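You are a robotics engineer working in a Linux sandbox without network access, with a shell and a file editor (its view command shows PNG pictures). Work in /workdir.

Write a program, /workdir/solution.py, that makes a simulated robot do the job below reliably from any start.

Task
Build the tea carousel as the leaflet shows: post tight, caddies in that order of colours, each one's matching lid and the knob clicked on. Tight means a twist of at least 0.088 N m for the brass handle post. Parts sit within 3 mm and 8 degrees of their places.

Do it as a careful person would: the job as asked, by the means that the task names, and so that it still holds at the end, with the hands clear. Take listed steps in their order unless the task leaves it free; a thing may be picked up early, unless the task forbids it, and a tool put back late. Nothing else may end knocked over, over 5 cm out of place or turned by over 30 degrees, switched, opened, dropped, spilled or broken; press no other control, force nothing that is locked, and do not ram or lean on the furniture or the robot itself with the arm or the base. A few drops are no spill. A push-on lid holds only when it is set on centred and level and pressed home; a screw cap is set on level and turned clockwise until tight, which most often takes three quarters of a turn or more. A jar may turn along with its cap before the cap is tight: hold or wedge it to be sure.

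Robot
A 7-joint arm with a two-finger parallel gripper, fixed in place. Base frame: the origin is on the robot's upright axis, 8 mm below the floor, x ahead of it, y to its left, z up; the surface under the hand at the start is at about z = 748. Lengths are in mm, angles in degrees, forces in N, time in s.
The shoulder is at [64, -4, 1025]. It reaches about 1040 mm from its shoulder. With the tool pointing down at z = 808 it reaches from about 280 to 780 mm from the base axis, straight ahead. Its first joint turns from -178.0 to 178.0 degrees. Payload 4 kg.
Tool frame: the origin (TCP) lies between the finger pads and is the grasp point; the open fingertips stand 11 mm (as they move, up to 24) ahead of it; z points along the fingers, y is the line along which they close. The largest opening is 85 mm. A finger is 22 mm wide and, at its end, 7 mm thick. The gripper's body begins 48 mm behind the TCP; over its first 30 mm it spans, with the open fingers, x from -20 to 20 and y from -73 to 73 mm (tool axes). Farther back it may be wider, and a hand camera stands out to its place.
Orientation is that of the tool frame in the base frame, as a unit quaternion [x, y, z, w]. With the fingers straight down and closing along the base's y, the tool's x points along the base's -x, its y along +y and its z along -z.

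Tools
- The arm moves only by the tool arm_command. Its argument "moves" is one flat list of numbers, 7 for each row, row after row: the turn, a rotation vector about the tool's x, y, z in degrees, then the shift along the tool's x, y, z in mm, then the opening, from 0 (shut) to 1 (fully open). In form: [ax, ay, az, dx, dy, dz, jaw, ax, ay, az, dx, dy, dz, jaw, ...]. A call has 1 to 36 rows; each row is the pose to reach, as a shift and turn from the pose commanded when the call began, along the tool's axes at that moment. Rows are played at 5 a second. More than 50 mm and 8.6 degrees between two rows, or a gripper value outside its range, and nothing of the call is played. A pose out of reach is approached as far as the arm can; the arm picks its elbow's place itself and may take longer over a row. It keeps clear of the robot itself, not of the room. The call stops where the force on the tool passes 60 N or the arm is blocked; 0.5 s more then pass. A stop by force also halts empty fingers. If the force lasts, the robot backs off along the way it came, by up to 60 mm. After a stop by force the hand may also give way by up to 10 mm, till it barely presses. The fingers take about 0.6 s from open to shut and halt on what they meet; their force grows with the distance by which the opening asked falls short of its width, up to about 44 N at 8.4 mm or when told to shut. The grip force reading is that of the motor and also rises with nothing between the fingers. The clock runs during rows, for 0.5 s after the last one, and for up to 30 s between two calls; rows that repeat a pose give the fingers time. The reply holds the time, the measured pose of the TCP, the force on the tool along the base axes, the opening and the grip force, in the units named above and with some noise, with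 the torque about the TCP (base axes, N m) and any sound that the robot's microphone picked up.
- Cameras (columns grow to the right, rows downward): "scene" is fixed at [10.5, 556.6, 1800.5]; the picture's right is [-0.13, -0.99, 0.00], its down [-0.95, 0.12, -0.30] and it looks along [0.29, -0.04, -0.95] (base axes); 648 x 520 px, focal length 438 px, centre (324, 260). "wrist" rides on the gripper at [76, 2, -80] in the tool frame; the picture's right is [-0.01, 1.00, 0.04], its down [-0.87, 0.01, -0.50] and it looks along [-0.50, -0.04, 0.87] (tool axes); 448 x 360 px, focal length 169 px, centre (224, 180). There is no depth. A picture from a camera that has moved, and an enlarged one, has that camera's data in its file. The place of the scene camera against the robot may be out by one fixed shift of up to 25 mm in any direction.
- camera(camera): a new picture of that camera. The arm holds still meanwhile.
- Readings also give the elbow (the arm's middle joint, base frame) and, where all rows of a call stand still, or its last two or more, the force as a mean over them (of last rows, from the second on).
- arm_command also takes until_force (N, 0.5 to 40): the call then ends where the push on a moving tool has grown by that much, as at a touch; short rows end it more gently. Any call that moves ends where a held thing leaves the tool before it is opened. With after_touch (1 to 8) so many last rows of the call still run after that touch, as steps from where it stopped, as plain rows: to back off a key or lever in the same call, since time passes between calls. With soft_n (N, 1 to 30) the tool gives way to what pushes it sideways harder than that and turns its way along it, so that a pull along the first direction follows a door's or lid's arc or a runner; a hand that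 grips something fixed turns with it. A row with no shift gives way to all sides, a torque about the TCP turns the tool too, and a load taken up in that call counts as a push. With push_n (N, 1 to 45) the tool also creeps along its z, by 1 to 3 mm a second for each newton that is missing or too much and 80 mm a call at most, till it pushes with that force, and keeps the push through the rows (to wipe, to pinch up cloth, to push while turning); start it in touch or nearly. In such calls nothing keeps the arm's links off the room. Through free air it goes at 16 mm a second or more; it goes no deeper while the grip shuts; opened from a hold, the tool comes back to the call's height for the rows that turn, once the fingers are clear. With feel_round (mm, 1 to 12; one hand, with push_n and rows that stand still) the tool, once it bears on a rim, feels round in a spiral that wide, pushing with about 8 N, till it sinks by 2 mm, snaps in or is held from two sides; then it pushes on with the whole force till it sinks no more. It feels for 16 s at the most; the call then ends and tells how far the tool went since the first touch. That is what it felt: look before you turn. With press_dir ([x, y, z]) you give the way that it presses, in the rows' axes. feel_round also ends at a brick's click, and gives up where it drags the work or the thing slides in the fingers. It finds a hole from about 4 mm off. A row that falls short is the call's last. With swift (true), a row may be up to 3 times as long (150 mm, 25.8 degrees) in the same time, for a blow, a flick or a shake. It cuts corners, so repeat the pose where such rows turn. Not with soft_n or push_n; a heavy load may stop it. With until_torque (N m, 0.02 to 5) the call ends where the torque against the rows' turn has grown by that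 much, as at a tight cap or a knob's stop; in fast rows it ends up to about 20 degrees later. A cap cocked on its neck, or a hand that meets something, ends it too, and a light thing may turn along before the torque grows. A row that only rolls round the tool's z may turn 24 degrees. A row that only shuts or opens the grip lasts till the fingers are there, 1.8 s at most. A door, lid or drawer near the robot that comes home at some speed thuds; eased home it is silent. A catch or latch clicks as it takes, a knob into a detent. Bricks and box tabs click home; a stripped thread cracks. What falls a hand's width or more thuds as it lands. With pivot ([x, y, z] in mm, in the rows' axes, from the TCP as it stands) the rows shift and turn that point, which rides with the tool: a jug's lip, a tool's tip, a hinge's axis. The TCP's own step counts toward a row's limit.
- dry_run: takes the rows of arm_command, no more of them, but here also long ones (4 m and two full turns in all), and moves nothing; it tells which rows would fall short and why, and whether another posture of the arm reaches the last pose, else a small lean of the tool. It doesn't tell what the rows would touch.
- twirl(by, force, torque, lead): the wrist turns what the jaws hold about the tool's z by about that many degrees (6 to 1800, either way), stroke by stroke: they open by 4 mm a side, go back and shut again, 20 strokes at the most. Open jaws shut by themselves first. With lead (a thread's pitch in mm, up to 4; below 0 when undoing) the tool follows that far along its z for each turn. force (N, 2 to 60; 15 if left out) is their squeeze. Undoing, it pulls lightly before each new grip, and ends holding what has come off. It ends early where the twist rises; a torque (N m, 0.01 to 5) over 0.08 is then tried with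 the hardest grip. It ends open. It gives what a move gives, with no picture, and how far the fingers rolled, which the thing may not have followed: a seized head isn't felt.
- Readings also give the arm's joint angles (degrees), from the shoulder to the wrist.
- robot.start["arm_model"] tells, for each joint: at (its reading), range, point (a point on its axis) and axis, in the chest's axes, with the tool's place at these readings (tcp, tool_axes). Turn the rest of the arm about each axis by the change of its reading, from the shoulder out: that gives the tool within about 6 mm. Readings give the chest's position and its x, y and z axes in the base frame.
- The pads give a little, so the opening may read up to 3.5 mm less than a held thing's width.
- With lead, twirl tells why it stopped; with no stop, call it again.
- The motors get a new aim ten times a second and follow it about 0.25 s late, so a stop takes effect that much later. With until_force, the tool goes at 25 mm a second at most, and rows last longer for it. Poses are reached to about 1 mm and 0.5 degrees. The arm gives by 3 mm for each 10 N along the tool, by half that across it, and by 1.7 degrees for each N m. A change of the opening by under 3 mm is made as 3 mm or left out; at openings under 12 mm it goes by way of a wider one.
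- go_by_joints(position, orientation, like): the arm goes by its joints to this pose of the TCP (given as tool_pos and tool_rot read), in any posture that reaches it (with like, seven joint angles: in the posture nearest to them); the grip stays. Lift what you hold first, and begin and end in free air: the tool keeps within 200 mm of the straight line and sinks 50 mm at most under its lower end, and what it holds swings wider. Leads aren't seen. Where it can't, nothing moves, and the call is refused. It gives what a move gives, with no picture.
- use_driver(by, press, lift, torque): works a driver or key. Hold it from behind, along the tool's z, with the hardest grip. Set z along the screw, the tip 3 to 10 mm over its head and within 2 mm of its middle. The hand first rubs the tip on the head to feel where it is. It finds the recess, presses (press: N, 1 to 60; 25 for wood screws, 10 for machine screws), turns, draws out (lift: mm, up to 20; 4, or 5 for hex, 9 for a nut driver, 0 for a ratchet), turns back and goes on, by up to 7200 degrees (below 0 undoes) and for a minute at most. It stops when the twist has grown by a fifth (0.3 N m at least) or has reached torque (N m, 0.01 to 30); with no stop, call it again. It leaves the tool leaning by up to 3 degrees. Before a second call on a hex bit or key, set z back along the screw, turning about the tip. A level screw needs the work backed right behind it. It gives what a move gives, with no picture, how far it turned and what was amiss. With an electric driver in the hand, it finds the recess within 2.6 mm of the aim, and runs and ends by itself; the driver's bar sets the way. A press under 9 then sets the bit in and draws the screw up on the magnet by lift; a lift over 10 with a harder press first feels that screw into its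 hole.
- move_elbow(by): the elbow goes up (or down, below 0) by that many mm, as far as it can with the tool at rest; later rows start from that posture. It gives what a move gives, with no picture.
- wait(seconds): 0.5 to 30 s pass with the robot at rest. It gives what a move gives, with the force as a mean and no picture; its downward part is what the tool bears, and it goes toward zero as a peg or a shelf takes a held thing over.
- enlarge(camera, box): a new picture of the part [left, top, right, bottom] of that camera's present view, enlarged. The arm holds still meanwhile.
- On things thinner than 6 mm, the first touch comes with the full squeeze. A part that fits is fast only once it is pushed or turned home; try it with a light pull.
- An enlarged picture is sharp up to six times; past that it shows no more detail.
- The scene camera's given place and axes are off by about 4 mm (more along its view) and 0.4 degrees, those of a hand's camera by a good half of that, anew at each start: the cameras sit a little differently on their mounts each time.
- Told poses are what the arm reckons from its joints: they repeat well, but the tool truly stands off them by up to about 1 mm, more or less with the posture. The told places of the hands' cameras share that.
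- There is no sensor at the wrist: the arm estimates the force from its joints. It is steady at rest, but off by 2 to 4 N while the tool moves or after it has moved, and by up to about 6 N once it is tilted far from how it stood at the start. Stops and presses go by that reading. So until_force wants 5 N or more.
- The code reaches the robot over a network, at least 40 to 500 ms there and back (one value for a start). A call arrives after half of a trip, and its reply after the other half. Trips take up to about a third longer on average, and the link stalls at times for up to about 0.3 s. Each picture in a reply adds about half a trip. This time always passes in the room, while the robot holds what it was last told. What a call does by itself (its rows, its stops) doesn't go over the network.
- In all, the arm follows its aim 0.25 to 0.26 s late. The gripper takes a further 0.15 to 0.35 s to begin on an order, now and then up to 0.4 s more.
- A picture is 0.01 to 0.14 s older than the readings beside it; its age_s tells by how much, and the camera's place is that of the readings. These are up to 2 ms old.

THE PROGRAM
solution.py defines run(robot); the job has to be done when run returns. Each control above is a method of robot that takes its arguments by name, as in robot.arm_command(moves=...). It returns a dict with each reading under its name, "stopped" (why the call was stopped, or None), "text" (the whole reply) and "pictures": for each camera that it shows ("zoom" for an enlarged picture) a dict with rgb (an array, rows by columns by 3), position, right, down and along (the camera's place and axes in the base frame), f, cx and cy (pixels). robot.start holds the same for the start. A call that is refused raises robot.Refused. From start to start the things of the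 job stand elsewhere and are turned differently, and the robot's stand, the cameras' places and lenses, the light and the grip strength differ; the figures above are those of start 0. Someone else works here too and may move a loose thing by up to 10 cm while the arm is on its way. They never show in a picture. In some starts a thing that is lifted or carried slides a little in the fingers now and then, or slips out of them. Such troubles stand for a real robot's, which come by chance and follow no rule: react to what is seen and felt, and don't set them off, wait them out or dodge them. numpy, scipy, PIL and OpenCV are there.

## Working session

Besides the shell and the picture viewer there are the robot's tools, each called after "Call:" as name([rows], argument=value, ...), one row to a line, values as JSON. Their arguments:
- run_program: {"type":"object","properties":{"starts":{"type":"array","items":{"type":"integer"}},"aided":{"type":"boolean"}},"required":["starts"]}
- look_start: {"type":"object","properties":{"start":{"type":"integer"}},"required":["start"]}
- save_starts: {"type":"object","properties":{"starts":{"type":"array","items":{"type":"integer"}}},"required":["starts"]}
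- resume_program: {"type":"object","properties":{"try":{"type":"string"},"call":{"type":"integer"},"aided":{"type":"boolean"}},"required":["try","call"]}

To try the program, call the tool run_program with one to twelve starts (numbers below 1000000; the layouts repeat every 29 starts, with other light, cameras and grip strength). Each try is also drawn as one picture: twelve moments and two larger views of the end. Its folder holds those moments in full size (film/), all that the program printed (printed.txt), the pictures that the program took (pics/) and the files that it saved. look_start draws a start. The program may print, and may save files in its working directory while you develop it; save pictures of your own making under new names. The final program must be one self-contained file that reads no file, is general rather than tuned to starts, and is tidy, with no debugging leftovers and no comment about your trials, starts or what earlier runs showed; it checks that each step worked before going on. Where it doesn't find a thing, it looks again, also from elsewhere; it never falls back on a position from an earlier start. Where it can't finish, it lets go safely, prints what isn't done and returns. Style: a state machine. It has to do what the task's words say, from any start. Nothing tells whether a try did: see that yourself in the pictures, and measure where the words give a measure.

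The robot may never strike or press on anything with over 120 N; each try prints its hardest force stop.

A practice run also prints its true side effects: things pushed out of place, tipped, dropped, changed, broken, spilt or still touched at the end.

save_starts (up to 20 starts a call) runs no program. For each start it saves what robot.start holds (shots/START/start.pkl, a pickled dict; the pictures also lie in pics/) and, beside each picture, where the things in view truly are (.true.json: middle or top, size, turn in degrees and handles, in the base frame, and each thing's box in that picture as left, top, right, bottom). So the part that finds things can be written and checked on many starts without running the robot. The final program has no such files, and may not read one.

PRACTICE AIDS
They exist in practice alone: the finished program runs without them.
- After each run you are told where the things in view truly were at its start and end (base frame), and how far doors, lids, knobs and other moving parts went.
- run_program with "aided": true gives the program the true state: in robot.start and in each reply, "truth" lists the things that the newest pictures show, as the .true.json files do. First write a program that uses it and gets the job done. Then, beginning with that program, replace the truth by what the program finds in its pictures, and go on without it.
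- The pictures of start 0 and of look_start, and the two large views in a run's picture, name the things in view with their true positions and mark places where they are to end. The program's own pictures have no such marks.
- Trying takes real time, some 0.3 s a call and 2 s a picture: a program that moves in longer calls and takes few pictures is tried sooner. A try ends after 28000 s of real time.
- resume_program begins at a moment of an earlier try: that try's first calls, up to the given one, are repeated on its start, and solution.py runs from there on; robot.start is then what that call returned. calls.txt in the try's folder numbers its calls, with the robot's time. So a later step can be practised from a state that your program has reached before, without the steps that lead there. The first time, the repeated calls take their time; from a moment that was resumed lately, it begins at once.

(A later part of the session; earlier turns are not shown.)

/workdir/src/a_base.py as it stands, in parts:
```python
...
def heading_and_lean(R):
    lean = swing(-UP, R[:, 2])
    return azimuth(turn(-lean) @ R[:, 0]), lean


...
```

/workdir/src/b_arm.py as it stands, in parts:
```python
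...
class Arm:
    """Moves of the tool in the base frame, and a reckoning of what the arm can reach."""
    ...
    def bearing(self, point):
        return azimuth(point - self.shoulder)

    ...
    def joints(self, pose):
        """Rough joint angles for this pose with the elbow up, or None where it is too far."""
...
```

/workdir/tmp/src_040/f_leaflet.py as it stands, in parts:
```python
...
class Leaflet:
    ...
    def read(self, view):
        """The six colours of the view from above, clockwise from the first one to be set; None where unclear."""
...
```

```bash
cd /workdir && head -c 6000 runs/054_start57/log.txt; echo; cat runs/054_start57/calls.txt | head -5 | cut -c1-1500; ls runs/054_start57 runs/*start57 runs/*start28 -d
```

```text
1 camera {'camera': 'wrist'}
# STATE MEASURE foot n 1 t 0.0 real 0
2 arm_c {'moves': 36} t 2.6 p [425.1, -78.2, 1058.3] F [1.4, 0.2, 0.2] M [0.08, 0.31, -0.09] w 85.3 0.0 q [123, -63, 56, 95, 56, 118, 176] ['out of reach, approached as far as the arm can: row 9 (row 9: joint 6, 7 at its end (1 is at the shoulder); short by 5.0 mm and 8.0 degrees)']
3 camera {'camera': 'scene'}
4 enlarge {'camera': 'scene', 'box': [0.0, 0.0, 216.0, 173.33]}
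5 enlarge {'camera': 'scene', 'box': [216.0, 0.0, 432.0, 173.33]}
6 enlarge {'camera': 'scene', 'box': [432.0, 0.0, 648.0, 173.33]}
7 enlarge {'camera': 'scene', 'box': [0.0, 173.33, 216.0, 346.67]}
8 enlarge {'camera': 'scene', 'box': [216.0, 173.33, 432.0, 346.67]}
9 enlarge {'camera': 'scene', 'box': [432.0, 173.33, 648.0, 346.67]}
10 enlarge {'camera': 'scene', 'box': [0.0, 346.67, 216.0, 520.0]}
11 enlarge {'camera': 'scene', 'box': [216.0, 346.67, 432.0, 520.0]}
12 enlarge {'camera': 'scene', 'box': [432.0, 346.67, 648.0, 520.0]}
13 arm_c {'moves': 33} t 5.0 p [424.1, -77.5, 1058.2] F [2.1, -0.3, 0.5] M [0.16, 0.41, -0.06] w 85.3 0.0 q [123, -63, 56, 96, 56, 117, 175] ['out of reach, approached as far as the arm can: row 1 (row 1: joint 6, 7 at its end (1 is at the shoulder); short by 4.0 mm and 3.0 degrees)']
14 arm_c {'moves': 35} t 36.0 p [422.9, -75.1, 1057.1] F [0.9, -0.6, 0.5] M [0.24, 0.23, 0.0] w 85.3 0.0 q [123, -63, 55, 96, 56, 117, 176] ['out of reach, approached as far as the arm can: row 2 (row 2: joint 6, 7 at its end (1 is at the shoulder); short by 8.0 mm and 10.0 degrees)']
15 enlarge {'camera': 'wrist', 'box': [225.69, 197.36, 318.14, 271.66]}
16 arm_c {'moves': 36} t 38.4 p [422.3, -72.8, 1055.2] F [0.9, -0.1, -0.2] M [0.05, 0.2, -0.08] w 85.3 0.0 q [124, -64, 54, 97, 56, 118, 175] ['out of reach, approached as far as the arm can: row 2 (row 2: joint 6, 7 at its end (1 is at the shoulder); short by 10.0 mm and 10.0 degrees)']
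17 enlarge {'camera': 'wrist', 'box': [228.03, 208.09, 302.7, 268.09]}
18 arm_c {'moves': 24} t 39.7 p [422.1, -70.5, 1055.2] F [0.4, 0.0, -0.6] M [0.06, 0.02, 0.06] w 85.3 0.0 q [124, -64, 54, 97, 56, 118, 175] ['out of reach, approached as far as the arm can: row 1 (row 1: joint 6, 7 at its end (1 is at the shoulder); short by 4.0 mm and 2.0 degrees)']
19 enlarge {'camera': 'wrist', 'box': [226.61, 206.97, 301.28, 266.97]}
20 arm_c {'moves': 23} t 41.2 p [422.0, -67.2, 1053.2] F [0.0, -1.9, 1.3] M [0.29, -0.13, 0.05] w 85.3 0.0 q [124, -64, 54, 98, 56, 117, 176] ['out of reach, approached as far as the arm can: row 1 (row 1: joint 6, 7 at its end (1 is at the shoulder); short by 3.0 mm and 2.0 degrees)']
21 enlarge {'camera': 'wrist', 'box': [225.32, 207.41, 299.99, 267.41]}
22 arm_c {'moves': 12} t 42.8 p [417.3, -46.5, 1048.1] F [-0.5, -0.6, -0.9] M [0.09, -0.01, -0.09] w 85.3 0.1 q [127, -65, 53, 100, 56, 117, 175] ['out of reach, approached as far as the arm can: row 2 (row 2: joint 6, 7 at its end (1 is at the shoulder); short by 16.0 mm and 5.0 degrees)']
23 enlarge {'camera': 'wrist', 'box': [215.02, 206.86, 289.69, 266.86]}
24 arm_c {'moves': 13} t 45.3 p [428.6, 159.1, 953.2] F [0.5, -0.3, -1.2] M [0.27, 0.15, -0.08] w 85.3 0.0 q [170, -68, 73, 105, 70, 118, 175] ['out of reach, approached as far as the arm can: row 7 (row 7: joint 6, 7 at its end (1 is at the shoulder); short by 18.0 mm and 3.0 degrees)']
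25 enlarge {'camera': 'wrist', 'box': [156.26, 180.73, 255.5, 260.48]}
# STATE READ foot n 25 t 45.3 real 163
# STATE SURVEY leaflet n 25 t 45.3 real 163
26 arm_c {'moves': 12} t 51.0 p [431.2, 173.5, 951.8] F [2.2, -1.1, -0.2] M [0.26, 0.23, -0.13] w 85.3 0.0 q [172, -69, 72, 104, 71, 118, 175] ['out of reach, approached as far as the arm can: row 3 (row 3: joint 6, 7 at its end (1 is at the shoulder); short by 39.0 mm and 4.0 degrees)']
27 enlarge {'camera': 'wrist', 'box': [138.14, 252.35, 260.55, 350.72]}
# id 27 g0.95 t0 -> turntable [531.1, 466.7, 750.0] t0.2 q0.33 e30 d 2.6 | wooden turntable [-0.9, -4.3, 1.3] t0
28 arm_c {'moves': 13} t 52.7 p [430.8, 177.2, 950.8] F [2.7, 0.8, 0.3] M [0.0, 0.29, -0.09] w 85.3 0.1 q [172, -69, 72, 104, 72, 117, 175] ['out of reach, approached as far as the arm can: row 2 (row 2: joint 6, 7 at its end (1 is at the shoulder); short by 10.0 mm and 2.0 degrees)']
29 enlarge {'camera': 'wrist', 'box': [136.88, 251.2, 259.66, 349.86]}
# id 29 g0.33 t0 -> turntable [531.3, 466.5, 750.0] t0.4 q0.33 e35 d 0.3 | wooden turntable [-0.8, -4.6, 1.3] t0
30 arm_c {'moves': 14} t 54.3 p [431.1, 179.2, 951.2] F [2.3, 0.2, -0.9] M [0.07, 0.18, -0.09] w 85.3 0.0 q [172, -69, 72, 104, 72, 117, 176] ['out of reach, approached as far as the arm can: row 2 (row 2: joint 6, 7 at its end (1 is at the shoulder); short by 11.0 mm and 2.0 degrees)']
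31 enlarge {'camera': 'wrist', 'box': [136.07, 249.91, 259.0, 348.69]}
# id 31 g0.33 t0 -> turntable [531.4, 466.3, 750.1] t0.7 q0.33 e35 d 0.3 | wooden turntable [-0.8, -4.9, 1.4] t0
32 arm_c {'moves': 11} t 59.6 p [526.6, 37.5, 883.0] F [-0.01, -0.22, -0.54] M [-0.04, -0.11, -0.07] w 85.3 0.0 q [139, -76, 75, 110, 83, 95, 172] 
33 arm_c {'moves': 3} t 60.8 p [526.7, 37.3, 885.3] F [0.0, 1.73, 0.12] M [-0.28, -0.05, -0.16] w 85.3 0.0 q [138, -76, 74, 111, 83, 94, 172] 
34 enlarge {'camera': 'wrist', 'box': [167.78, 141.93, 268.78, 223.09]}
# id 34 g0.95 t0 -> white caddy [559.3, 33.0, 750.0] t0.2 q0.62 e267 d 3.8 | white tea caddy [-3.7, -1.1, 1.0] t0
35 arm_c {'moves': 8} t 63.2 p [556.8, 54.4, 884.0] F [0.6, -2.2, 0.9] M [0.39, 0.16, 0.24] w 85.3 0.0 q [145, -84, 67, 104, 90, 106, 175] ['out of reach, approached as far as the arm can: row 3 (row 3: joint 7 at its end (1 is at the shoulder); short by 10.0 mm and 1.0 degrees)']
36 arm_c {'moves': 5} t 64.0 p [558.1, 54.5, 882.9] F [1.5, -1.2, 0.5] M [0.23, 0.24, 0.23] w 85.3 0.1 q [145, -84, 68, 104, 90, 105, 175] ['out of reach, approached as far as the arm can: row 1 (row 1: joint 7 at its end (1 is at the shoulder); short by 11.0 mm and 1.0 degrees)']
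37 enlarge {'camera': 'wrist'
1 0.1 s camera
2 2.6 s arm_command
3 2.7 s camera
4 2.8 s enlarge
5 3.0 s enlarge
runs/040_start28
runs/041_start28
runs/042_start28
runs/043_start28
runs/044_start28
runs/045_start28
runs/046_start28
runs/047_start28
runs/048_start28
runs/049_start28
runs/050_start28
runs/051_start28
runs/052_start28
runs/053_start28
runs/054_start28
runs/054_start57
runs/054_start57
```

```bash
cd /workdir && cat src/j_look.py
```

```text
# ---------------------------------------------------------------- looking round

USUAL, SURE, LIKELY, CREDIBLE = 0.63, 0.5, 0.43, 0.3  # qualities of a close fit
TILTS = {"foot": [0], "turntable": [0], "bearing": [0, 16, 42], "post": [95, 84, 105, 0], "knob": [0, 18, 90, 180, 42],
         "caddy": [0, 18, 90, 42, 65, 180], "lid": [0, 17, 180, 90, 42], "tin": [0, 18, 90, 42, 65]}
LOOKALIKES = ("caddy", "tin", "lid", "bearing", "knob")
NEAREST = 285.0  # from the shoulder's axis; nearer than that is the robot's own stand
SIZES = np.arange(0.82, 1.21, 0.02)


def evidence(part):
    """The length of the edges that a picture bears out, less what chance would give."""
    return (part.quality - 0.25) * part.outline_seen


def try_fit(part, view, others, shift, lean, spin=0.0, more_views=()):
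    """Like fit, but a part that is out of sight comes back with no quality."""
    try:
        return fit(part, [view, *more_views], shift, lean, spin, others)
    except Setback:
        return replace(part, quality=0.0, outline_seen=1e4)


def marble_white(foot, view):
    return np.percentile(sample(view.rgb, view.project(foot.skin(view))), 65, axis=0)


class Lookout:
    """Finds things roughly in the scene camera's picture and closely with the wrist camera."""

    # For measuring the kit: heading, lean sideways, distance, and how far off the picture's middle the foot is seen.
    ROUND = ((90, 0, 360, 0.45), (90, 30, 240, 0.15), (0, 15, 420, 0), (0, 0, 190, 0), (-90, 0, 360, -0.45),
             (-90, 30, 240, -0.15))

    def __init__(self, hand, eye):
        self.hand, self.eye, self.arm, self.bench, self.planner = hand, eye, hand.arm, hand.bench, hand.planner
        self.scene = View.of(self.arm.robot.start["pictures"]["scene"])
        self.scene_error, self.scene_white = np.zeros(3), None
        self.middle = self.scene.ground(self.scene.centre, self.bench.level)
        self.size = 1.0

    def overview(self):
        """Swings the arm out of the scene camera's sight, takes a fine picture, and swings back."""
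        arm, robot, ahead = self.arm, self.arm.robot, self.arm.bearing(self.middle)

        def folded(bearing):
            return Pose(flat(arm.shoulder) + compass(bearing) * 285 + UP * (self.bench.level + 345),
                        attitude(bearing + 90))

        def hindrance(bearing):
            eye, tool = self.scene.pose.p, folded(bearing).p
            joints = [tool, tool + UP * arm.hand / 2, tool + UP * arm.hand]
            off_bench = min(angle_between(joint - eye, self.middle - eye) for joint in joints)
            return (ahead - bearing) / 20 - min(off_bench, 30)

        aside = min(ahead - np.array([90, 125, 160]), key=hindrance)
        way = np.linspace(arm.bearing(arm.pose.p), aside, round((ahead - aside) / 30) + 1)[1:]
        arm.move(arm.within_reach(arm.pose.at_height(max(arm.pose.p[2], self.bench.level + 240))), *map(folded, way))
        whole = robot.camera(camera="scene")["pictures"]["scene"]
        rows, columns = np.array(whole["rgb"].shape[:2]) / 3
        boxes = [[float(v) for v in (i * columns, j * rows, (i + 1) * columns, (j + 1) * rows)]
                 for j in range(3) for i in range(3)]
        tiles = [robot.enlarge(camera="scene", box=box)["pictures"]["zoom"] for box in boxes]
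        arm.move(*map(folded, np.linspace(aside, ahead - 45, 4)[1:]))
        self.scene = View.of(stitch(whole, tiles, 3), self.scene_white)
        self.scene.pose = self.scene.pose.shifted(self.scene_error)

    def look_at(self, part, margin, shunned=()):
        tool = self.planner.viewpoint(part, shunned)
        if tool is None:
            return None
        self.hand.travel(tool, FULL_OPENING, strict=False)
        return self.eye.picture(part.hull(), margin)

    def searches(self, thorough):
        """The scene camera's picture to search in; if thorough, then the wrist camera's, of carousel and bench."""
        leaflet, ahead = self.bench.leaflet, self.arm.bearing(self.middle)
        screens = [replace(leaflet, pose=leaflet.pose.shifted(leaflet.pose.R[:, 1] * 75))] if leaflet else []

        def on_bench(view, place, reach):
            search = Search(view, place, reach, screens)
            search.open &= np.linalg.norm((search.places - self.arm.shoulder)[..., :2], axis=2) > NEAREST
            return search

        middle = flat(self.middle) + UP * (self.bench.level - BOARD_THICKNESS / 2)
        yield on_bench(self.scene, middle, 560)
        if not thorough:
            return
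        foot, sights = self.bench.parts.get("foot"), []
        for view in (self.look_at(foot, 50, sights) for _ in range(2) if foot):
            if view:
                sights.append(view.pose.R[:, 2])
                for height in (42, 95) if "turntable" in self.bench.mounted else (18,):
                    yield Search(view, foot.on_axis(height), 105)
        for radius, arc in ((r, 180 * k) for r, most in ((560, 2), (390, 2), (730, 3)) for k in range(-most, most + 1)):
            place = flat(self.arm.shoulder) + compass(ahead + np.degrees(arc / radius)) * radius + UP * middle[2]
            view = self.look_at(Part("plate", Pose(place, np.eye(3)), 1.5), 25)
            if view:
                yield on_bench(view, place, 140)

    def feet(self, search, level):
        """Likely poses of the foot while its size is unknown, best first."""
        models = [Part("foot", Pose(UP * (level - search.places[0, 0, 2]), np.eye(3)), size) for size in SIZES]
        fits = [try_fit(guess, search.view, (), (2, 2, 4), 0.5)
                for guess in search.guesses(models, paints_of("foot"))[:3]]
        return sorted((foot for foot in fits if foot.quality > 0.25), key=lambda foot: -foot.quality)

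    def measure_kit(self, thorough):
        """Finds the foot, and from views round it the kit's size and the errors of both cameras."""
        self.overview()
        rough = next((foot for search in self.searches(thorough) for foot in self.feet(search, self.bench.level)), None)
        if rough is None:
            raise Setback("the foot is not in sight")
        foot, shots = rough, []
        for heading, lean, distance, off in self.ROUND:
            heading += self.arm.bearing(foot.pose.p)
            R = attitude(heading, np.cross(compass(heading), UP) * lean)
            sight = self.eye.told.p + distance * unit([-0.27, off, 1])
            self.arm.move(self.arm.within_reach(Pose(foot.on_axis(30) - R @ sight, R)), opening=FULL_OPENING)
            doubt = 25 if shots else 60
            view = self.eye.picture(foot.hull(), doubt)
            view.white = marble_white(foot, view)
            found = self.feet(Search(view, flat(foot.pose.p) + UP * self.bench.level, doubt), self.bench.level)
            if not found:
                raise Setback("the foot is not where it was seen")
            foot = found[0]
            shots.append((self.arm.pose, view, foot))
        foot, _ = self.eye.calibrate(shots)
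        for tool, view, _ in shots:
            view.pose = self.eye.place(tool)
        shots = [(tool, view, fit(foot, [view], 0.7, 0.2)) for tool, view, _ in shots]
        foot, disagreement = self.eye.calibrate(shots)
        seen = max((try_fit(foot.at(foot.pose.shifted([x, y, 0])), self.scene, (), (8, 8, 20), 0.3)
                    for x, y in product((-15, 0, 15), repeat=2)), key=evidence)
        seen = try_fit(seen, self.scene, (), (3, 3, 12), 0.3)
        if disagreement > 0.6 or (seen.quality < 0.25 and not thorough):
            raise Setback("the views of the foot disagree")
        self.eye.white = np.median([marble_white(foot, view) for _, view, _ in shots], 0)
        self.eye.gain = float(np.clip(USUAL / np.mean([fitted.quality for _, _, fitted in shots]), 1.0, 1.5))
        if seen.quality >= 0.25:
            self.scene_error, self.scene_white = foot.pose.p - seen.pose.p, marble_white(seen, self.scene)
            self.scene.pose, self.scene.white = self.scene.pose.shifted(self.scene_error), self.scene_white
        self.middle, self.size, self.bench.level = foot.pose.p, foot.size, float(foot.pose.p[2])
        self.bench.add(foot)
        self.bench.note_board(foot)

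    def leaflet_views(self):
        yield self.scene
        out = compass(self.arm.bearing(self.middle))
        for sideways, height in ((0, 230), (-90, 210), (90, 210)):
            tool = Pose(self.middle + np.cross(UP, out) * sideways + UP * height,
                        attitude(azimuth(out), np.cross(out, UP) * 35))
            self.hand.travel(tool, FULL_OPENING)
            yield self.eye.picture(self.bench.leaflet.hull() if self.bench.leaflet else self.middle + out * 250,
                                   20 if self.bench.leaflet else 300)

    def read_leaflet(self):
        for view in self.leaflet_views():
            self.bench.leaflet = self.bench.leaflet or Leaflet.find(view, self.middle - UP * BOARD_THICKNESS,
                                                                    self.arm.bearing(self.middle))
            colours = self.bench.leaflet and self.bench.leaflet.read(view)
            if colours:
                return colours
        raise Setback("the leaflet cannot be read")

    def match(self, guess, view, shift, lean):
        """The part near this guess that the view bears out best, either way up, with its colour."""
        around = self.bench.around(guess)
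        starts = [guess] if guess.kind in ("foot", "turntable", "bearing") else [guess, guess.flipped()]
        lean = min(lean, 1.5) if guess.radius > 50 else lean
        fits = [try_fit(try_fit(start, view, around, shift, lean, 4), view, around, 1, lean / 4, 1) for start in starts]
        part = max(fits, key=lambda found: evidence(found) - 25 * (found.tilt > 140))
        part, paint = painted(part, view, around)
        part.quality *= min(1.0, 0.5 + 2.5 * paint) * (part.colour in paints_of(part.kind))
        return part

    def identify(self, guess, view):
        """The part that the view shows at about the guess's place: of its kind or a like one, however it lies."""
        part = self.match(guess, view, (2.5, 2.5, 4), 7)
        if part.quality > SURE and self.bench.bears(part):
            return part
        level = max(guess.lowest, self.bench.level - BOARD_THICKNESS / 2)
        search, found = Search(view, flat(guess.middle) + UP * level, 36), [part]
        rivals = [kind for kind in LOOKALIKES if guess.kind in LOOKALIKES and self.bench.missing(kind)]
        for kind in sorted({guess.kind, *rivals}):
            for tilt in TILTS[kind]:
                models = postures(Part(kind, guess.pose, guess.size), [tilt])
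                found += [self.match(other, view, (2, 2, 4), 8)
                          for other in search.guesses(models, paints_of(kind), self.bench.beside(level))[:1]]
        return max(found, key=evidence)

    def inspect(self, guess):
        """The part that close pictures show at the place of this guess, or None; a tilted one takes two pictures."""
        views = []
        while len(views) < 3:
            view = self.look_at(guess, 32, [earlier.pose.R[:, 2] for earlier in views])
            part = view and self.identify(guess, view)
            if part is None or part.quality < CREDIBLE:
                return None
            if evidence(part) > 2 * part.extent and (part.quality > LIKELY or part.kind not in LOOKALIKES):
                if part.quality > SURE and part.tilt < 4:
                    return part
                if views and length(part.middle - guess.middle) < 7:
                    agreed = try_fit(part, view, self.bench.around(part), 2, 2, 0.5, views[-1:])
                    if agreed.quality > CREDIBLE:
                        return agreed
            views.append(view)
            guess = replace(part, colour=guess.colour)
        return part if part.quality > SURE and evidence(part) > 3 * part.extent else None

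    def register(self, guess):
        """Inspects a guess and notes the part found there."""
        if not any(overlap(guess, other) for other in self.bench.loose()):
            part = self.inspect(replace(guess, colour=""))
            if part:
                self.bench.admit(part)

    def find_moved(self):
        """Looks again at the loose parts that the scene camera no longer shows in their places."""
        self.overview()
        moved = []
        for part in self.bench.loose():
            seen = try_fit(part, self.scene, self.bench.around(part), 2, 1, 1)
            if seen.quality < 0.25 or painted(seen, self.scene, self.bench.around(part))[1] < 0.1:
                moved.append(self.bench.parts.pop(part.name))
        for part in moved:
            self.register(part)

    def find_missing(self, thorough):
        """Looks for the parts whose places are unknown: first as they mostly rest, then in other ways."""
        kinds, missing = ("turntable", "tin", "caddy", "lid", "bearing", "knob", "post", "foot"), self.bench.missing
        for search in self.searches(thorough):
            for rank, kind in product(range(len(TILTS["caddy"])), kinds):
                if missing(kind) and rank < len(TILTS[kind]):
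                    models = postures(Part(kind, Pose(np.zeros(3), np.eye(3)), self.size), [TILTS[kind][rank]])
                    guesses = search.guesses(models, missing(kind), self.bench.beside(search.level))
                    least = (0.15 if kind == "post" else 0.33) * (0.7 if thorough else 1.0)
                    for guess in guesses[:len(missing(kind)) + 1 + thorough]:
                        if missing(kind) and guess.quality > least:
                            self.register(guess)
            if not any(map(missing, kinds)):
                break
        self.bench.clutter = Clutter(self.scene, self.middle - UP * BOARD_THICKNESS,
                                     [self.bench.leaflet, *self.bench.others()])

    def refit(self, part, view, shift, lean, spin=0.0):
        """A part whose pose is about known, fitted to this view; the guess is widened once if that goes badly."""
        held = [self.hand.held] if self.hand.load and self.hand.load.name != part.name else []
        around = self.bench.around(part) + held
        found = try_fit(part, view, around, shift, lean, spin)
        if found.quality < SURE:
            wide = try_fit(part, view, around, 3 * np.array(shift), 3 * lean, 3 * spin)
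            wide = try_fit(wide, view, around, shift, lean, spin)
            found = wide if wide.quality > found.quality + 0.04 else found
        if found.quality < CREDIBLE:
            raise Setback(f"the {part.name} is not where it was expected")
        return found

    def glance(self, part, shift, lean, spin=0.0):
        """Fits a part to a picture taken from where the hand is."""
        return self.refit(part, self.eye.picture(part.hull(), 12), shift, lean, spin)

    def find_held(self, also=()):
        """Sees how the held part sits in the fingers; gives the view, which shows these other parts too."""
        hand, tool = self.hand, self.arm.pose
        hand.check_hold()
        held = hand.held
        view = self.eye.picture(np.vstack([held.hull(), held.hull() - UP * 20, *(part.hull() for part in also)]), 20)
        around = self.bench.around(held)
        if try_fit(held, view, around, 1.5, 2, 1).quality < SURE:
            pads = tool.outward([0, 0, fingertip(hand.load_width) - 6])
            starts = [held.at(held.pose.shifted(-hand.grip.way_out * slide).turned(tool.R[:, 1] * swung, pads))
                      for slide, swung in product(range(0, 36, 7), (0, -15, 15, -35, 35))]
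            held = max((try_fit(start, view, around, 2.5, 6, 2) for start in starts), key=evidence)
        hand.held = self.refit(held, view, 1.5, 2, 1)
        return view

    def follow(self, carousel):
        """Brings the carousel's place and turn up to date, also where it has been pushed a good way."""
        anchor = carousel.anchor
        if self.fit_carousel(carousel):
            return
        search = Search(self.eye.picture(anchor.hull(), 110), anchor.pose.p, 120)
        rim = Part("foot" if anchor.kind == "foot" else "plate", Pose(np.zeros(3), np.eye(3)), anchor.size)
        place = search.places.reshape(-1, 3)[search.merit(rim, search.open).argmax()]
        carousel.follow(anchor.at(Pose(place, anchor.pose.R)))
        if not self.fit_carousel(carousel):
            carousel.follow(anchor)
            raise Setback("the carousel is not where it was")

    def fit_carousel(self, carousel):
        """Fits the carousel to a close picture; tells whether that worked."""
        anchor = carousel.anchor
        view = self.look_at(anchor, 15)
        if view is None:
            return False
        fits = []
        for angle in (0, -20, 20) if anchor.kind == "turntable" else (0,):
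            carousel.follow(anchor)
            carousel.spin(angle)
            for spread in (3.0, 0.7):
                carousel.follow(try_fit(carousel.anchor, view, self.bench.around(anchor), spread, 0.2, 2.5 * spread))
            fits.append(carousel.anchor)
            if carousel.anchor.quality > SURE:
                break
        best = max(fits, key=lambda found: found.quality)
        carousel.follow(best if best.quality > CREDIBLE else anchor)
        if best.quality > CREDIBLE and carousel.riders():
            self.tell_rings_apart(carousel, view)
        return best.quality > CREDIBLE

    def tell_rings_apart(self, carousel, view):
        """The rings are alike, so only the colours on them tell by which sixth the turntable is turned."""
        merits = []
        for _ in range(6):
            merits.append(sum(likeness(view.colours(rider.skin(view, self.bench.around(rider))),
                                       [paints_of(rider.kind)[rider.colour]]).sum() for rider in carousel.riders()))
            carousel.spin(60)
        carousel.spin(60 * np.argmax(merits) * (max(merits) > 2 * merits[0] + 40))
```

```bash
cd /workdir && cat src/a_base.py src/i_hand.py
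```

```text
"""Builds the tea carousel: a state machine that looks, grips, sets and checks part by part.

Lengths are in mm, angles in degrees, forces in N; places are in the robot's base frame.
"""
from collections import Counter, defaultdict
from contextlib import suppress
from copy import copy
from dataclasses import dataclass, replace
from enum import Enum, auto
from functools import lru_cache, reduce
from itertools import product, takewhile

import cv2
import numpy as np
from scipy import ndimage
from scipy.optimize import least_squares, linear_sum_assignment
from scipy.spatial.transform import Rotation

UP = np.array([0.0, 0.0, 1.0])


class Setback(Exception):
    """A step did not work out; the state machine may look again and repeat it."""


# ---------------------------------------------------------------- geometry

def unit(v):
    v = np.asarray(v, float)
    return v / np.maximum(np.linalg.norm(v, axis=-1, keepdims=True), 1e-12)


def length(v):
    return float(np.linalg.norm(v))


def flat(v):
    return np.array([v[0], v[1], 0.0])


def wrap(angle):
    return (angle + 180.0) % 360.0 - 180.0


def compass(angle):
    """The level unit vector(s) at this azimuth."""
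    a = np.radians(angle)
    return np.stack([np.cos(a), np.sin(a), np.zeros_like(a)], -1)


def azimuth(v):
    return float(np.degrees(np.arctan2(v[1], v[0])))


def angle_between(a, b):
    return float(np.degrees(np.arccos(np.clip(unit(a) @ unit(b), -1, 1))))


def turn(vector):
    """The rotation matrix of a rotation vector in degrees."""
    return cv2.Rodrigues(np.radians(np.asarray(vector, float)))[0]


def turn_vector(matrix):
    return Rotation.from_matrix(matrix).as_rotvec(degrees=True)


def swing(a, b):
    """The shortest rotation vector that takes direction a to direction b."""
    axis = np.cross(a, b)
    if length(axis) < 1e-9:
        axis = across(a)[0]
    return unit(axis) * angle_between(a, b)


def across(axis):
    """Two unit vectors that make a right-handed frame with this axis."""
    seed = np.array([1.0, 0, 0]) if abs(axis[2]) > 0.7 else UP
    first = unit(seed - axis * (seed @ axis))
    return first, np.cross(axis, first)


@dataclass
class Pose:
    """A frame: its origin and the matrix whose columns are its axes."""
    p: np.ndarray
    R: np.ndarray

    def outward(self, points):
        return np.asarray(points, float) @ self.R.T + self.p

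    def inward(self, points):
        return (np.asarray(points, float) - self.p) @ self.R

    def __matmul__(self, other):
        return Pose(self.outward(other.p), self.R @ other.R)

    def inverse(self):
        return Pose(-self.p @ self.R, self.R.T)

    def shifted(self, by):
        return Pose(self.p + by, self.R)

    def raised(self, by):
        return self.shifted(UP * by)

    def at_height(self, z):
        return self.raised(z - self.p[2])

    def turned(self, vector, about):
        R = turn(vector)
        return Pose(about + R @ (self.p - about), R @ self.R)


def attitude(heading, lean=(0.0, 0.0, 0.0)):
    """Tool axes: fingers down, the camera's side toward heading, then leant by a rotation vector."""
    x = compass(heading)
    return turn(lean) @ np.column_stack([x, np.cross(-UP, x), -UP])


def heading_and_lean(R):
    lean = swing(-UP, R[:, 2])
    return azimuth(turn(-lean) @ R[:, 0]), lean


def cheapest(options, surcharge):
    """Of (cost, option) pairs, the one that costs least with its surcharge, which is only reckoned where needed."""
    best = np.inf, None
    for cost, option in sorted(options, key=lambda pair: pair[0]):
        if cost >= best[0]:
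            break
        cost += surcharge(option)
        if cost < best[0]:
            best = cost, option
    return best


# ---------------------------------------------------------------- what the hand does

TOUCH = 7.0
ARM_GIVE = 0.6  # mm for each N along the tool
HARDEST_PRESS = 53.0
TIGHT = 0.088


class Hand:
    """Grips, carries, sets, presses and twists, and keeps track of what it holds."""

    def __init__(self, arm, planner, bench):
        self.arm, self.planner, self.bench = arm, planner, bench
        self.load = None  # the held part, posed in the tool frame
        self.load_width = 0.0
        self.origin = None  # the held part as it lay

    @property
    def held(self):
        return self.load.at(self.arm.pose @ self.load.pose)

    @held.setter
    def held(self, part):
        self.load = part.at(self.arm.pose.inverse() @ part.pose)

    @property
    def grip(self):
        return Grip(self.arm.pose, self.load_width)

    @property
    def has_hold(self):
        return self.load is not None and self.arm.width > 4.0

    def travel(self, goal, opening=None, **options):
        """Goes to goal; a wrist that has snapped over backward is first put right, high above the bench."""
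        arm = self.arm
        if arm.bend < 0:
            out = compass(min(arm.bearing(arm.pose.p), arm.bearing(MAST) - 80))
            self.go_clear(Pose(flat(arm.shoulder) + out * 520 + UP * (self.bench.level + 330),
                               attitude(azimuth(out), np.cross(out, UP) * 35)), strict=False)
            arm.regain_posture()
        self.go_clear(goal, opening, **options)

    def go_clear(self, goal, opening=None, **options):
        """Goes to goal on a clear way, more slowly with a load."""
        widths = [self.arm.width] if opening is None else np.linspace(self.arm.width, min(opening, FULL_OPENING), 3)
        points = np.vstack([hand_points(round(width)) for width in widths])
        if self.load:
            points, options["shift"] = np.vstack([points, self.load.hull()]), ROW_SHIFT / 2
        self.arm.go(*self.planner.route(goal, points, bool(self.load)), opening=opening, **options)

    def check_hold(self):
        if self.load and not self.has_hold:
            raise Setback(f"the {self.load.name} slipped out of the fingers")

    def feel_down(self, goal, speed=2.5):
        """Moves to goal or to a touch that is felt twice; gives how far above goal it ended."""
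        for _ in range(5):
            before = self.arm.pose.p
            stopped = self.arm.move(goal, shift=speed, until_force=TOUCH)
            self.check_hold()
            if not stopped or length(self.arm.pose.p - before) < 1.0:
                break
        return self.arm.pose.p[2] - goal.p[2]

    def line_up(self, goal):
        """Comes down to goal in short steps, each of which takes out what is left of the joints' play."""
        for height in (7.0, 4.5, 2.0, 0.0):
            self.arm.go(goal.raised(height))
            if length(flat(self.arm.pose.p - goal.p)) < 0.2:
                break

    def close_on(self, grip, name):
        """Comes down round a part and shuts the fingers on it."""
        if not self.arm.is_at(grip.tool, 3.0) and self.feel_down(grip.tool, 4.8) > 1.5:
            raise Setback(f"the fingers met something beside the {name}")
        if not self.arm.is_at(grip.tool, 0.4):
            self.arm.move(grip.tool)
        self.arm.set_jaw(0)
        if abs(self.arm.width - grip.width) > 4.0:
            raise Setback(f"the fingers did not get hold of the {name}")

    def take(self, part, grip):
        self.close_on(grip, part.name)
        self.held, self.load_width, self.origin = part, self.arm.width, part
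        del self.bench.parts[part.name]

    def lift(self):
        """Lifts the held part clear; one that is too heavy for the outstretched arm is brought nearer step by step."""
        arm, aside = self.arm, self.bench.out_from_under(self.held)
        if aside.any():
            arm.go(arm.pose.raised(2).shifted(aside), shift=6)
        goal = arm.pose.raised(25)
        for _ in range(5):
            if "left the tool" in (arm.move(goal, shift=10) or ""):
                raise Setback(f"the {self.load.name} slipped out of the fingers")
            if arm.is_at(goal, 3.0):
                return
            steps = compass(arm.bearing(goal.p) + np.array([180, 155, 205, 130, 230])) * 15
            goal = goal.shifted(max(steps, key=lambda step: min(self.bench.gaps(self.held.hull() + step).min(), 6)))
        raise Setback(f"the {self.load.name} cannot be lifted")

    def tool_for(self, place, like):
        """The pose of the tool, turned much like that one, which has the held part in this place."""
        R = turn(swing(like.R @ self.load.axis, place.axis)) @ like.R
        return Pose(place.pose.p - R @ self.load.pose.p, R)

    def slide_on(self, seat, joint):
        """Lowers the held part into its seat, and feels for the opening where it meets a rim."""
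        arm, home = self.arm, self.tool_for(seat, self.arm.pose)
        entry, rest = joint.entry * seat.size, joint.proud * seat.size
        self.line_up(home.raised(entry + 2.5))
        for _ in range(4):
            self.feel_down(home.raised(rest - 4), 2.5 if entry < 20 else 4.0)
            if arm.pose.p[2] - home.p[2] < min((entry + rest) / 2, 9.0):
                return
            if length(flat(self.held.pose.p - seat.pose.p)) > 7:
                break
            arm.stay(6, push_n=9, feel_round=3, press_dir=[float(v) for v in -arm.pose.R[2]])
            home = home.shifted(flat(arm.pose.p - home.p))
            arm.move(arm.pose.raised(9 * ARM_GIVE))
        raise Setback(f"the {seat.name} does not go on")

    def let_go(self):
        """Opens a little and draws the fingers off the part."""
        part, self.load = self.held, None
        self.bench.add(part)
        self.draw_off(part.hull()[:, 2].max())

    def draw_off(self, top):
        self.arm.set_jaw(self.arm.width + RELEASE_PLAY)
        grip = Grip(self.arm.pose, self.arm.width)
        rise = max(top + 12 - grip.tips()[:, 2].min(), 12.0)
        self.arm.move(self.arm.within_reach(grip.tool.shifted(grip.way_out * rise)), shift=12)

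    def press_home(self, part):
        """Presses the part's top with the shut fingers, harder and harder, till it clicks."""
        arm, tool = self.arm, self.planner.fingertip_on(part.top, part.name)
        if tool is None:
            raise Setback(f"the {part.name} is out of reach")
        self.travel(tool.raised(20), opening=0.0)
        arm.set_jaw(0)
        idle, arm.clicked = arm.force[2], False
        self.feel_down(tool.raised(-5))
        aim = 0.0
        while not arm.clicked and arm.force[2] - idle < HARDEST_PRESS and arm.pose.p[2] > tool.p[2] - 10 and aim < 60:
            step = 3.0 if arm.force[2] - idle < 38 else 1.5
            aim += step
            if arm.move(arm.pose.raised(-step)):
                break
        arm.move(arm.pose.raised(aim + 4), shift=6)
        arm.go(tool.raised(20))

    def screw_stroke(self, post):
        """Takes the post from above and turns it clockwise as far as the wrist goes."""
        self.grip_post(post, 135)
        self.arm.roll_by(min(self.arm.roll + 160, 290), advance=0.6)
        self.arm.set_jaw(self.arm.width + 10)

    def tighten(self, post):
        """Twists the post, pressing the foot onto the board till it holds against that; gives the hardest twist."""
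        arm = self.arm

        def mean_twist():
            readings = []
            for _ in range(10):
                arm.roll_by(3.5)
                readings.append(arm.twist)
            return np.mean(readings)

        self.grip_post(post, 70)
        arm.set_jaw(arm.width + 10)
        idle, twist = mean_twist(), 0.0
        arm.set_jaw(0)
        for push in (2, 12, 22):
            arm.stay(6, push_n=push)
            twist = max(twist, float(mean_twist() - idle))
            if twist > 3 * TIGHT:
                break
        arm.move(arm.pose.raised(push * ARM_GIVE))
        arm.set_jaw(arm.width + 10)
        return twist

    def grip_post(self, post, heading):
        hold = HOLDS["post"][0]
        width = hold.diameter * post.size
        tool = Pose(post.on_axis(hold.height) + UP * (fingertip(width) - hold.depth),
                    attitude(self.arm.bearing(post.pose.p) + heading))
        if length(tool.p - self.arm.pose.p) > 5:
            self.travel(self.arm.within_reach(tool.raised(65)), opening=width + 14)
            self.arm.go(tool.raised(50))
        else:
            self.arm.roll_by(np.clip(self.arm.joints(self.arm.pose)[6] - heading, self.arm.roll - 165, 300))
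        self.close_on(Grip(Pose(tool.p, attitude(heading_and_lean(self.arm.pose.R)[0])), width), "post")

    def sweep(self, poses):
        """Sets the shut fingers down at the first of these poses, follows them, and rises again."""
        arm = self.arm
        self.travel(arm.within_reach(poses[0].raised(70)), opening=0.0)
        arm.set_jaw(0)
        if self.feel_down(poses[0], 4.8) > 6:
            raise Setback("the fingers met something on the way down")
        arm.move(*poses, shift=6, spin=4, until_force=14)
        arm.move(arm.within_reach(arm.pose.raised(70)), shift=20)
```

```bash
cd /workdir; ls shots | tr '\n' ' '; ls runs/054_start57; cat runs/054_start57/printed.txt | head -30; cat tmp/mock.py | head -80
```

```text
0 1 10 11 12 13 15 2 290 291 292 293 294 295 296 297 298 299 3 300 301 302 303 305 319 320 321 322 323 324 325 326 327 328 329 330 331 332 334 348 349 350 351 352 353 354 355 356 357 358 359 360 361 363 377 378 379 380 381 382 383 384 385 386 387 388 389 390 392 4 5 6 7 8 9 calls.txt
dump.pkl
film
film.png
log.txt
meta.json
pics
printed.txt
solution.py
Colours, clockwise from above: red, yellow, green, black, white, blue
Setback in PICK (bearing): the arm fell short of its aim
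Setback in PICK (bearing): the arm fell short of its aim
Setback in PICK (bearing): the arm fell short of its aim
Setback in PICK (bearing): the arm fell short of its aim
Setback in PICK (bearing): the arm fell short of its aim
Setback in PICK (bearing): the arm fell short of its aim
Setback in PICK (bearing): the arm fell short of its aim
Setback in PICK (bearing): the arm fell short of its aim
Setback in PICK (bearing): the arm fell short of its aim
Setback in PICK (bearing): the arm fell short of its aim
Not done: bearing, turntable, post, knob, red caddy, yellow caddy, green caddy, black caddy, white caddy, blue caddy, red lid, yellow lid, green lid, black lid, white lid, blue lid
# planner/state-machine dry test: perfect arm, perfect eyes
exec(open('/workdir/tmp/data.py').read())
import time; MOST_TRIES=2
class Ref(Exception): pass
class Robot:
    Refused=Ref
    def __init__(s,i):
        s.start=pickle.load(open(f'/workdir/shots/{i}/start.pkl','rb')); s.pose=Pose(np.array(s.start['tool_pos']),Rotation.from_quat(s.start['tool_rot']).as_matrix()); s.w=85; s.t=0; s.job=None; s.bad=0; s.want=0
    def camera(s,camera): return s.start
    def arm_command(s,moves,**k):
        m=np.reshape(moves,(-1,7)); assert len(m)<=36; last=Pose(np.zeros(3),np.eye(3))
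        for r in m:
            p=Pose(r[3:6],turn(r[:3])); tv=turn_vector(last.R.T@p.R)
            if length(p.p-last.p)>50 or length(tv)>(24 if length(tv[:2])<1e-6 else 8.6): print('  !row too long',length(p.p-last.p),length(tv))
            last=p; q=s.job.arm.joints(s.pose@p)
            if q is None or not (q[3]<143 and 5<q[5]<116 and abs(q[4])<150 and abs(q[6])<170): s.bad+=1; s.why=q
        s.pose=s.pose@last; s.w=max(m[-1,6]*85,s.want if m[-1,6]==0 else 0); s.t+=len(m)*.2+.9
        q=s.job.arm.joints(s.pose)
        return {'stopped':None,'text':'','tool_pos':s.pose.p,'tool_rot':Rotation.from_matrix(s.pose.R).as_quat(),'gripper_width':s.w,'force':[0,0,0],'moment':[0,0,0],'joint angles':q if q is not None else np.zeros(7)}
co=Hand.close_on
def close_on(s,grip,name): s.arm.robot.want=grip.width; co(s,grip,name)
Hand.close_on=close_on
lg=Hand.let_go
def let_go(s): lg(s); s.arm.robot.want=0
Hand.let_go=let_go
fd=Hand.feel_down
def feel_down(s,goal,*a): return fd(s,goal.raised(13 if s.load else 0),*a)
Hand.feel_down=feel_down
Lookout.find_held=lambda s,also=():1
def slide_on(s,seat,joint): s.arm.move(s.tool_for(seat,s.arm.pose))
Hand.slide_on=slide_on
ph=Hand.press_home
def press_home(s,p): ph(s,p); s.arm.clicked=True
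Hand.press_home=press_home
ti=Hand.tighten
Hand.tighten=lambda s,p:ti(s,p)+.3
Lookout.glance=lambda s,p,*a:p
Lookout.refit=lambda s,p,*a:p
HandCamera.picture=lambda s,*a:1
def follow(s,c): assert s.look_at(c.anchor,1); c.follow(c.anchor)
Lookout.follow=follow
def register(s,p):
    if not s.look_at(p,1): print('  !no viewpoint',p.name)
    s.bench.add(p); s.bench.note_board(p)
Lookout.register=register
Job.is_seated=lambda s,n:True
def tw(s): s.k=getattr(s,'k',0)+1; return s.k>4
Job.turntable_went_along=tw
pg=Job.plan_grip; tr=Planner.transfer; ld=Planner.landing; costs=[]
def transfer(s,*a,**k): r=tr(s,*a,**k); costs.append(round(r[0],1)); return r
Planner.transfer=transfer
def plan_grip(s,p):
    costs.clear(); t=time.time(); g=pg(s,p); t=time.time()-t
    print(f"{p.colour[:3]}{p.kind[:3].upper()}{'' if p.tilt<4 else round(p.tilt)}",'/'.join(map(str,costs))+(f' l{lean_of(g.tool):.0f}' if g and lean_of(g.tool)>3 else '')+(f' {t:.0f}s' if t>6 else '')+(' aside' if s.goals else ''),end=', '); return g
Job.plan_grip=plan_grip
tu=Job.turn
def turn_(s): print('T',s.turn_needed(),end=', '); return tu(s)
Job.turn=turn_
stk=Planner.stroke
def stroke(s,c,a):
    r=stk(s,c,a); print('(',r and (round(lean_of(r[0])),round(wrap(azimuth(r[0].p-c.pose.p)-s.arm.bearing(c.pose.p))),round(wrap(heading_and_lean(r[0].R)[0]-azimuth(r[0].p-c.pose.p))),round(max(s.arm.strain(p) for p in r),1),round(s.bench.crowding(r[1],0,['turntable']),1),round(turn_vector(r[1].R@r[0].R.T)[2])),end=')'); return r
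Planner.stroke=stroke
rt=Planner.route
def route(s,goal,points,loaded):
    t=time.time(); r=rt(s,goal,points,loaded)
    if loaded: print('R['+' '.join(f'{length(flat(p.p-goal.p)):.0f}:{p.outward(points)[:,2].min()-s.bench.level:.0f}' for p in r)+f'] {time.time()-t:.1f}s')
    return r
Planner.route=route
for i in map(int,sys.argv[1:]):
    T,foot,v,known=setup(i); r=Robot(i); J=r.job=Job(r); t0=time.time()
    def measure():
        L=J.lookout; L.scene=v; L.middle,L.size,J.bench.level=foot.pose.p,foot.size,foot.pose.p[2]; J.bench.add(foot); J.bench.note_board(foot)
        J.carousel=Carousel(J.bench,L.read_leaflet())
        for n,t in T.items():
            if n not in [k.name for k in known]: print('(added',n,end=') '); known.append(upright(kind_of(n),t['centre'],foot.size,n.rpartition(' ')[0]))
        for k in known[1:]:
            if k.tilt<8 and T.get(k.name,{'tilt':0})['tilt']<4: k=k.resting(UP,flat(k.middle)+UP*(foot.pose.p[2]-8.7*(k.lowest<foot.pose.p[2]-4.5)))
            J.bench.add(k)
        for k in J.bench.others('foot'): L.register(k)
        J.bench.clutter=Clutter(v,L.middle-UP*9,[J.bench.leaflet,*J.bench.others()]); return State.CHOOSE
```

Call:
save_starts(starts=[57])

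```text
shots/57: start.pkl, pics/000_scene.true.json, pics/000_wrist.true.json
```

```bash
cd /workdir && export OMP_NUM_THREADS=1 && cat > tmp/st.py <<'EOF'
import pickle,glob,sys,os
import numpy as np
exec(open('src/a_base.py').read()); exec(open('src/b_arm.py').read())
class R: pass
for d in sorted(glob.glob('shots/*'),key=lambda d:int(d[6:])):
    r=R(); r.start=pickle.load(open(d+'/start.pkl','rb')); a=Arm(r); sc=r.start['pictures']['scene']
    p=np.array(sc['position']); al=np.array(sc['along']); mid=p+al*((748-p[2])/al[2])
    print(d[6:],int(d[6:])%29,a.pose.p.round(),'head',round(heading_and_lean(a.pose.R)[0]),'q',a.angles.round(),'model',a.joints(a.pose).round(),'ahead',round(a.bearing(mid)),'cam',p.round())
print(r.start['arm_model'])
print(a.upper,a.fore,a.hand,a.shoulder)
EOF
python3 tmp/st.py | (head -22; tail -2)
```

```text
0 0 [ 340.  308. 1050.] head 180 q [ 47.  15.  -1.  88.   0.  77. 132.] model [ 48.  15.   0.  88.  -0.  77. 132.] ahead 62 cam [  10.  557. 1800.]
1 1 [ 327.  323. 1095.] head 180 q [ 50.  15.   0.  80.   0.  85. 130.] model [ 50.  15.   0.  80.  -0.  85. 130.] ahead 21 cam [ 355.   38. 1823.]
2 2 [ 273.  376. 1064.] head 180 q [ 60.  17.  -0.  83.   0.  80. 120.] model [ 60.  17.   0.  83.  -0.  80. 120.] ahead 68 cam [-191.  905. 1538.]
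3 3 [ 438.  143. 1063.] head 180 q [-22.  24. -63.  87.  21.  82. 138.] model [ 21.  13.   0.  88.  -0.  79. 159.] ahead 63 cam [  63.  299. 1759.]
4 4 [ 434.  168. 1026.] head 180 q [ -5.  20. -40.  91.  13.  74. 143.] model [ 24.  15.   0.  92.  -0.  72. 156.] ahead 37 cam [ 252.  382. 1799.]
5 5 [ 206.  464. 1000.] head 180 q [ 72.  26.  -0.  81.   0.  73. 108.] model [ 73.  26.   0.  81.  -0.  73. 108.] ahead 61 cam [ 388.  113. 1730.]
6 6 [ 350.  275. 1030.] head 180 q [ 37.  14.  -8.  93.   2.  73. 135.] model [ 43.  14.   0.  94.  -0.  73. 136.] ahead 61 cam [  73.  583. 1770.]
7 7 [ 360.  286. 1033.] head 180 q [ 39.  16.  -5.  90.   1.  74. 135.] model [ 44.  16.   0.  91.  -0.  74. 136.] ahead 72 cam [-117.  389. 1747.]
8 8 [ 295.  353. 1061.] head 180 q [ 54.  16.  -3.  85.   1.  79. 123.] model [ 56.  16.   0.  85.  -0.  79. 124.] ahead 55 cam [ 116.  476. 1779.]
9 9 [365. 362. 992.] head 180 q [ 45.  25.  -7.  84.   3.  71. 128.] model [ 50.  25.   0.  85.  -0.  71. 130.] ahead 65 cam [ -34.  501. 1811.]
10 10 [ 450.   97. 1108.] head 180 q [-30.  24. -68.  80.  22.  91. 144.] model [ 14.  12.   0.  81.  -0.  87. 166.] ahead 68 cam [  99.  497. 1804.]
11 11 [ 437.   68. 1060.] head 180 q [-39.  23. -70.  91.  22.  81. 147.] model [ 10.  10.   0.  92.  -0.  77. 170.] ahead 57 cam [ 243.  280. 1762.]
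12 12 [ 257.  381. 1056.] head -180 q [ 62.  17.  -1.  85.   0.  79. 117.] model [ 63.  17.   0.  85.  -0.  79. 118.] ahead 58 cam [  78.  156. 2083.]
13 13 [ 333.  298. 1090.] head 180 q [ 42.  13.  -7.  84.   2.  83. 131.] model [ 47.  13.   0.  84.  -0.  83. 133.] ahead 12 cam [ 353.  -53. 1750.]
15 15 [ -36.  458. 1020.] head 180 q [ 94.  24. -12.  82.   5.  75.  74.] model [102.  23.   0.  82.  -0.  75.  78.] ahead 69 cam [  95.  446. 1845.]
57 28 [ 455.  -65. 1050.] head 180 q [118. -47.  78.  92.  46.  97. 142.] model [  -9.   13.    0.   91.   -0.   76. -171.] ahead 28 cam [ 269.  336. 1806.]
290 0 [ 480.  254. 1041.] head 180 q [ 19.  27. -20.  74.   9.  81. 142.] model [ 31.  26.   0.  74.  -0.  80. 149.] ahead 57 cam [ 137.  320. 1825.]
291 1 [ 430.   43. 1097.] head 180 q [-47.  28. -84.  86.  27.  90. 144.] model [  7.   8.   0.  88.  -0.  84. 173.] ahead 23 cam [  40.  402. 2099.]
292 2 [ 390.  243. 1079.] head -180 q [ 19.  15. -23.  84.   6.  82. 138.] model [ 36.  14.   0.  85.  -0.  82. 144.] ahead 73 cam [  63.  539. 1768.]
293 3 [496. 148. 992.] head -180 q [-11.  30. -47.  86.  23.  73. 141.] model [ 19.  23.   0.  88.   0.  69. 161.] ahead 71 cam [  85.  361. 1791.]
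294 4 [ 408.  197. 1008.] head -180 q [  2.  18. -36.  96.  11.  70. 140.] model [ 29.  15.   0.  97.  -0.  69. 151.] ahead 35 cam [ 145.  508. 2121.]
295 5 [ 422.  182. 1069.] head 180 q [  2.  16. -34.  86.   9.  80. 144.] model [ 27.  13.   0.  87.  -0.  80. 153.] ahead 63 cam [  70.  392. 1782.]
{'at': [79.75, 21.47, -2.67, 89.22, 1.03, 69.35, 97.43], 'range': [[-175.0, 175.0], [-126.0, 126.0], [-175.0, 175.0], [2.0, 145.0], [-175.0, 175.0], [-117.0, 117.0], [-175.0, 175.0]], 'point': [[60.0, 0.0, -128.4], [65.3, -1.0, 0.0], [85.3, 73.7, 195.8], [92.6, 150.3, 391.7], [111.4, 344.5, 318.2], [124.0, 442.9, 280.9], [123.8, 442.8, 113.4]], 'axis': [[0.0, 0.0, 1.0], [-0.984, 0.1779, 0.0], [-0.0651, -0.3601, -0.9306], [-0.9907, 0.1351, 0.017], [-0.1205, -0.9279, 0.3528], [-0.9917, 0.1288, 0.0002], [0.0002, 0.0002, 1.0]], 'slides': [False, False, False, False, False, False, False], 'tcp': [123.8, 442.8, -28.6], 'tool_axes': [[-1.0, -0.0004, 0.0002], [-0.0004, 1.0, -0.0002], [-0.0002, -0.0002, -1.0]]}
420.7919557215894 314.4477063042438 309.5000807754336 [ 5.9900e+01 -1.0000e-01  1.0248e+03]
```

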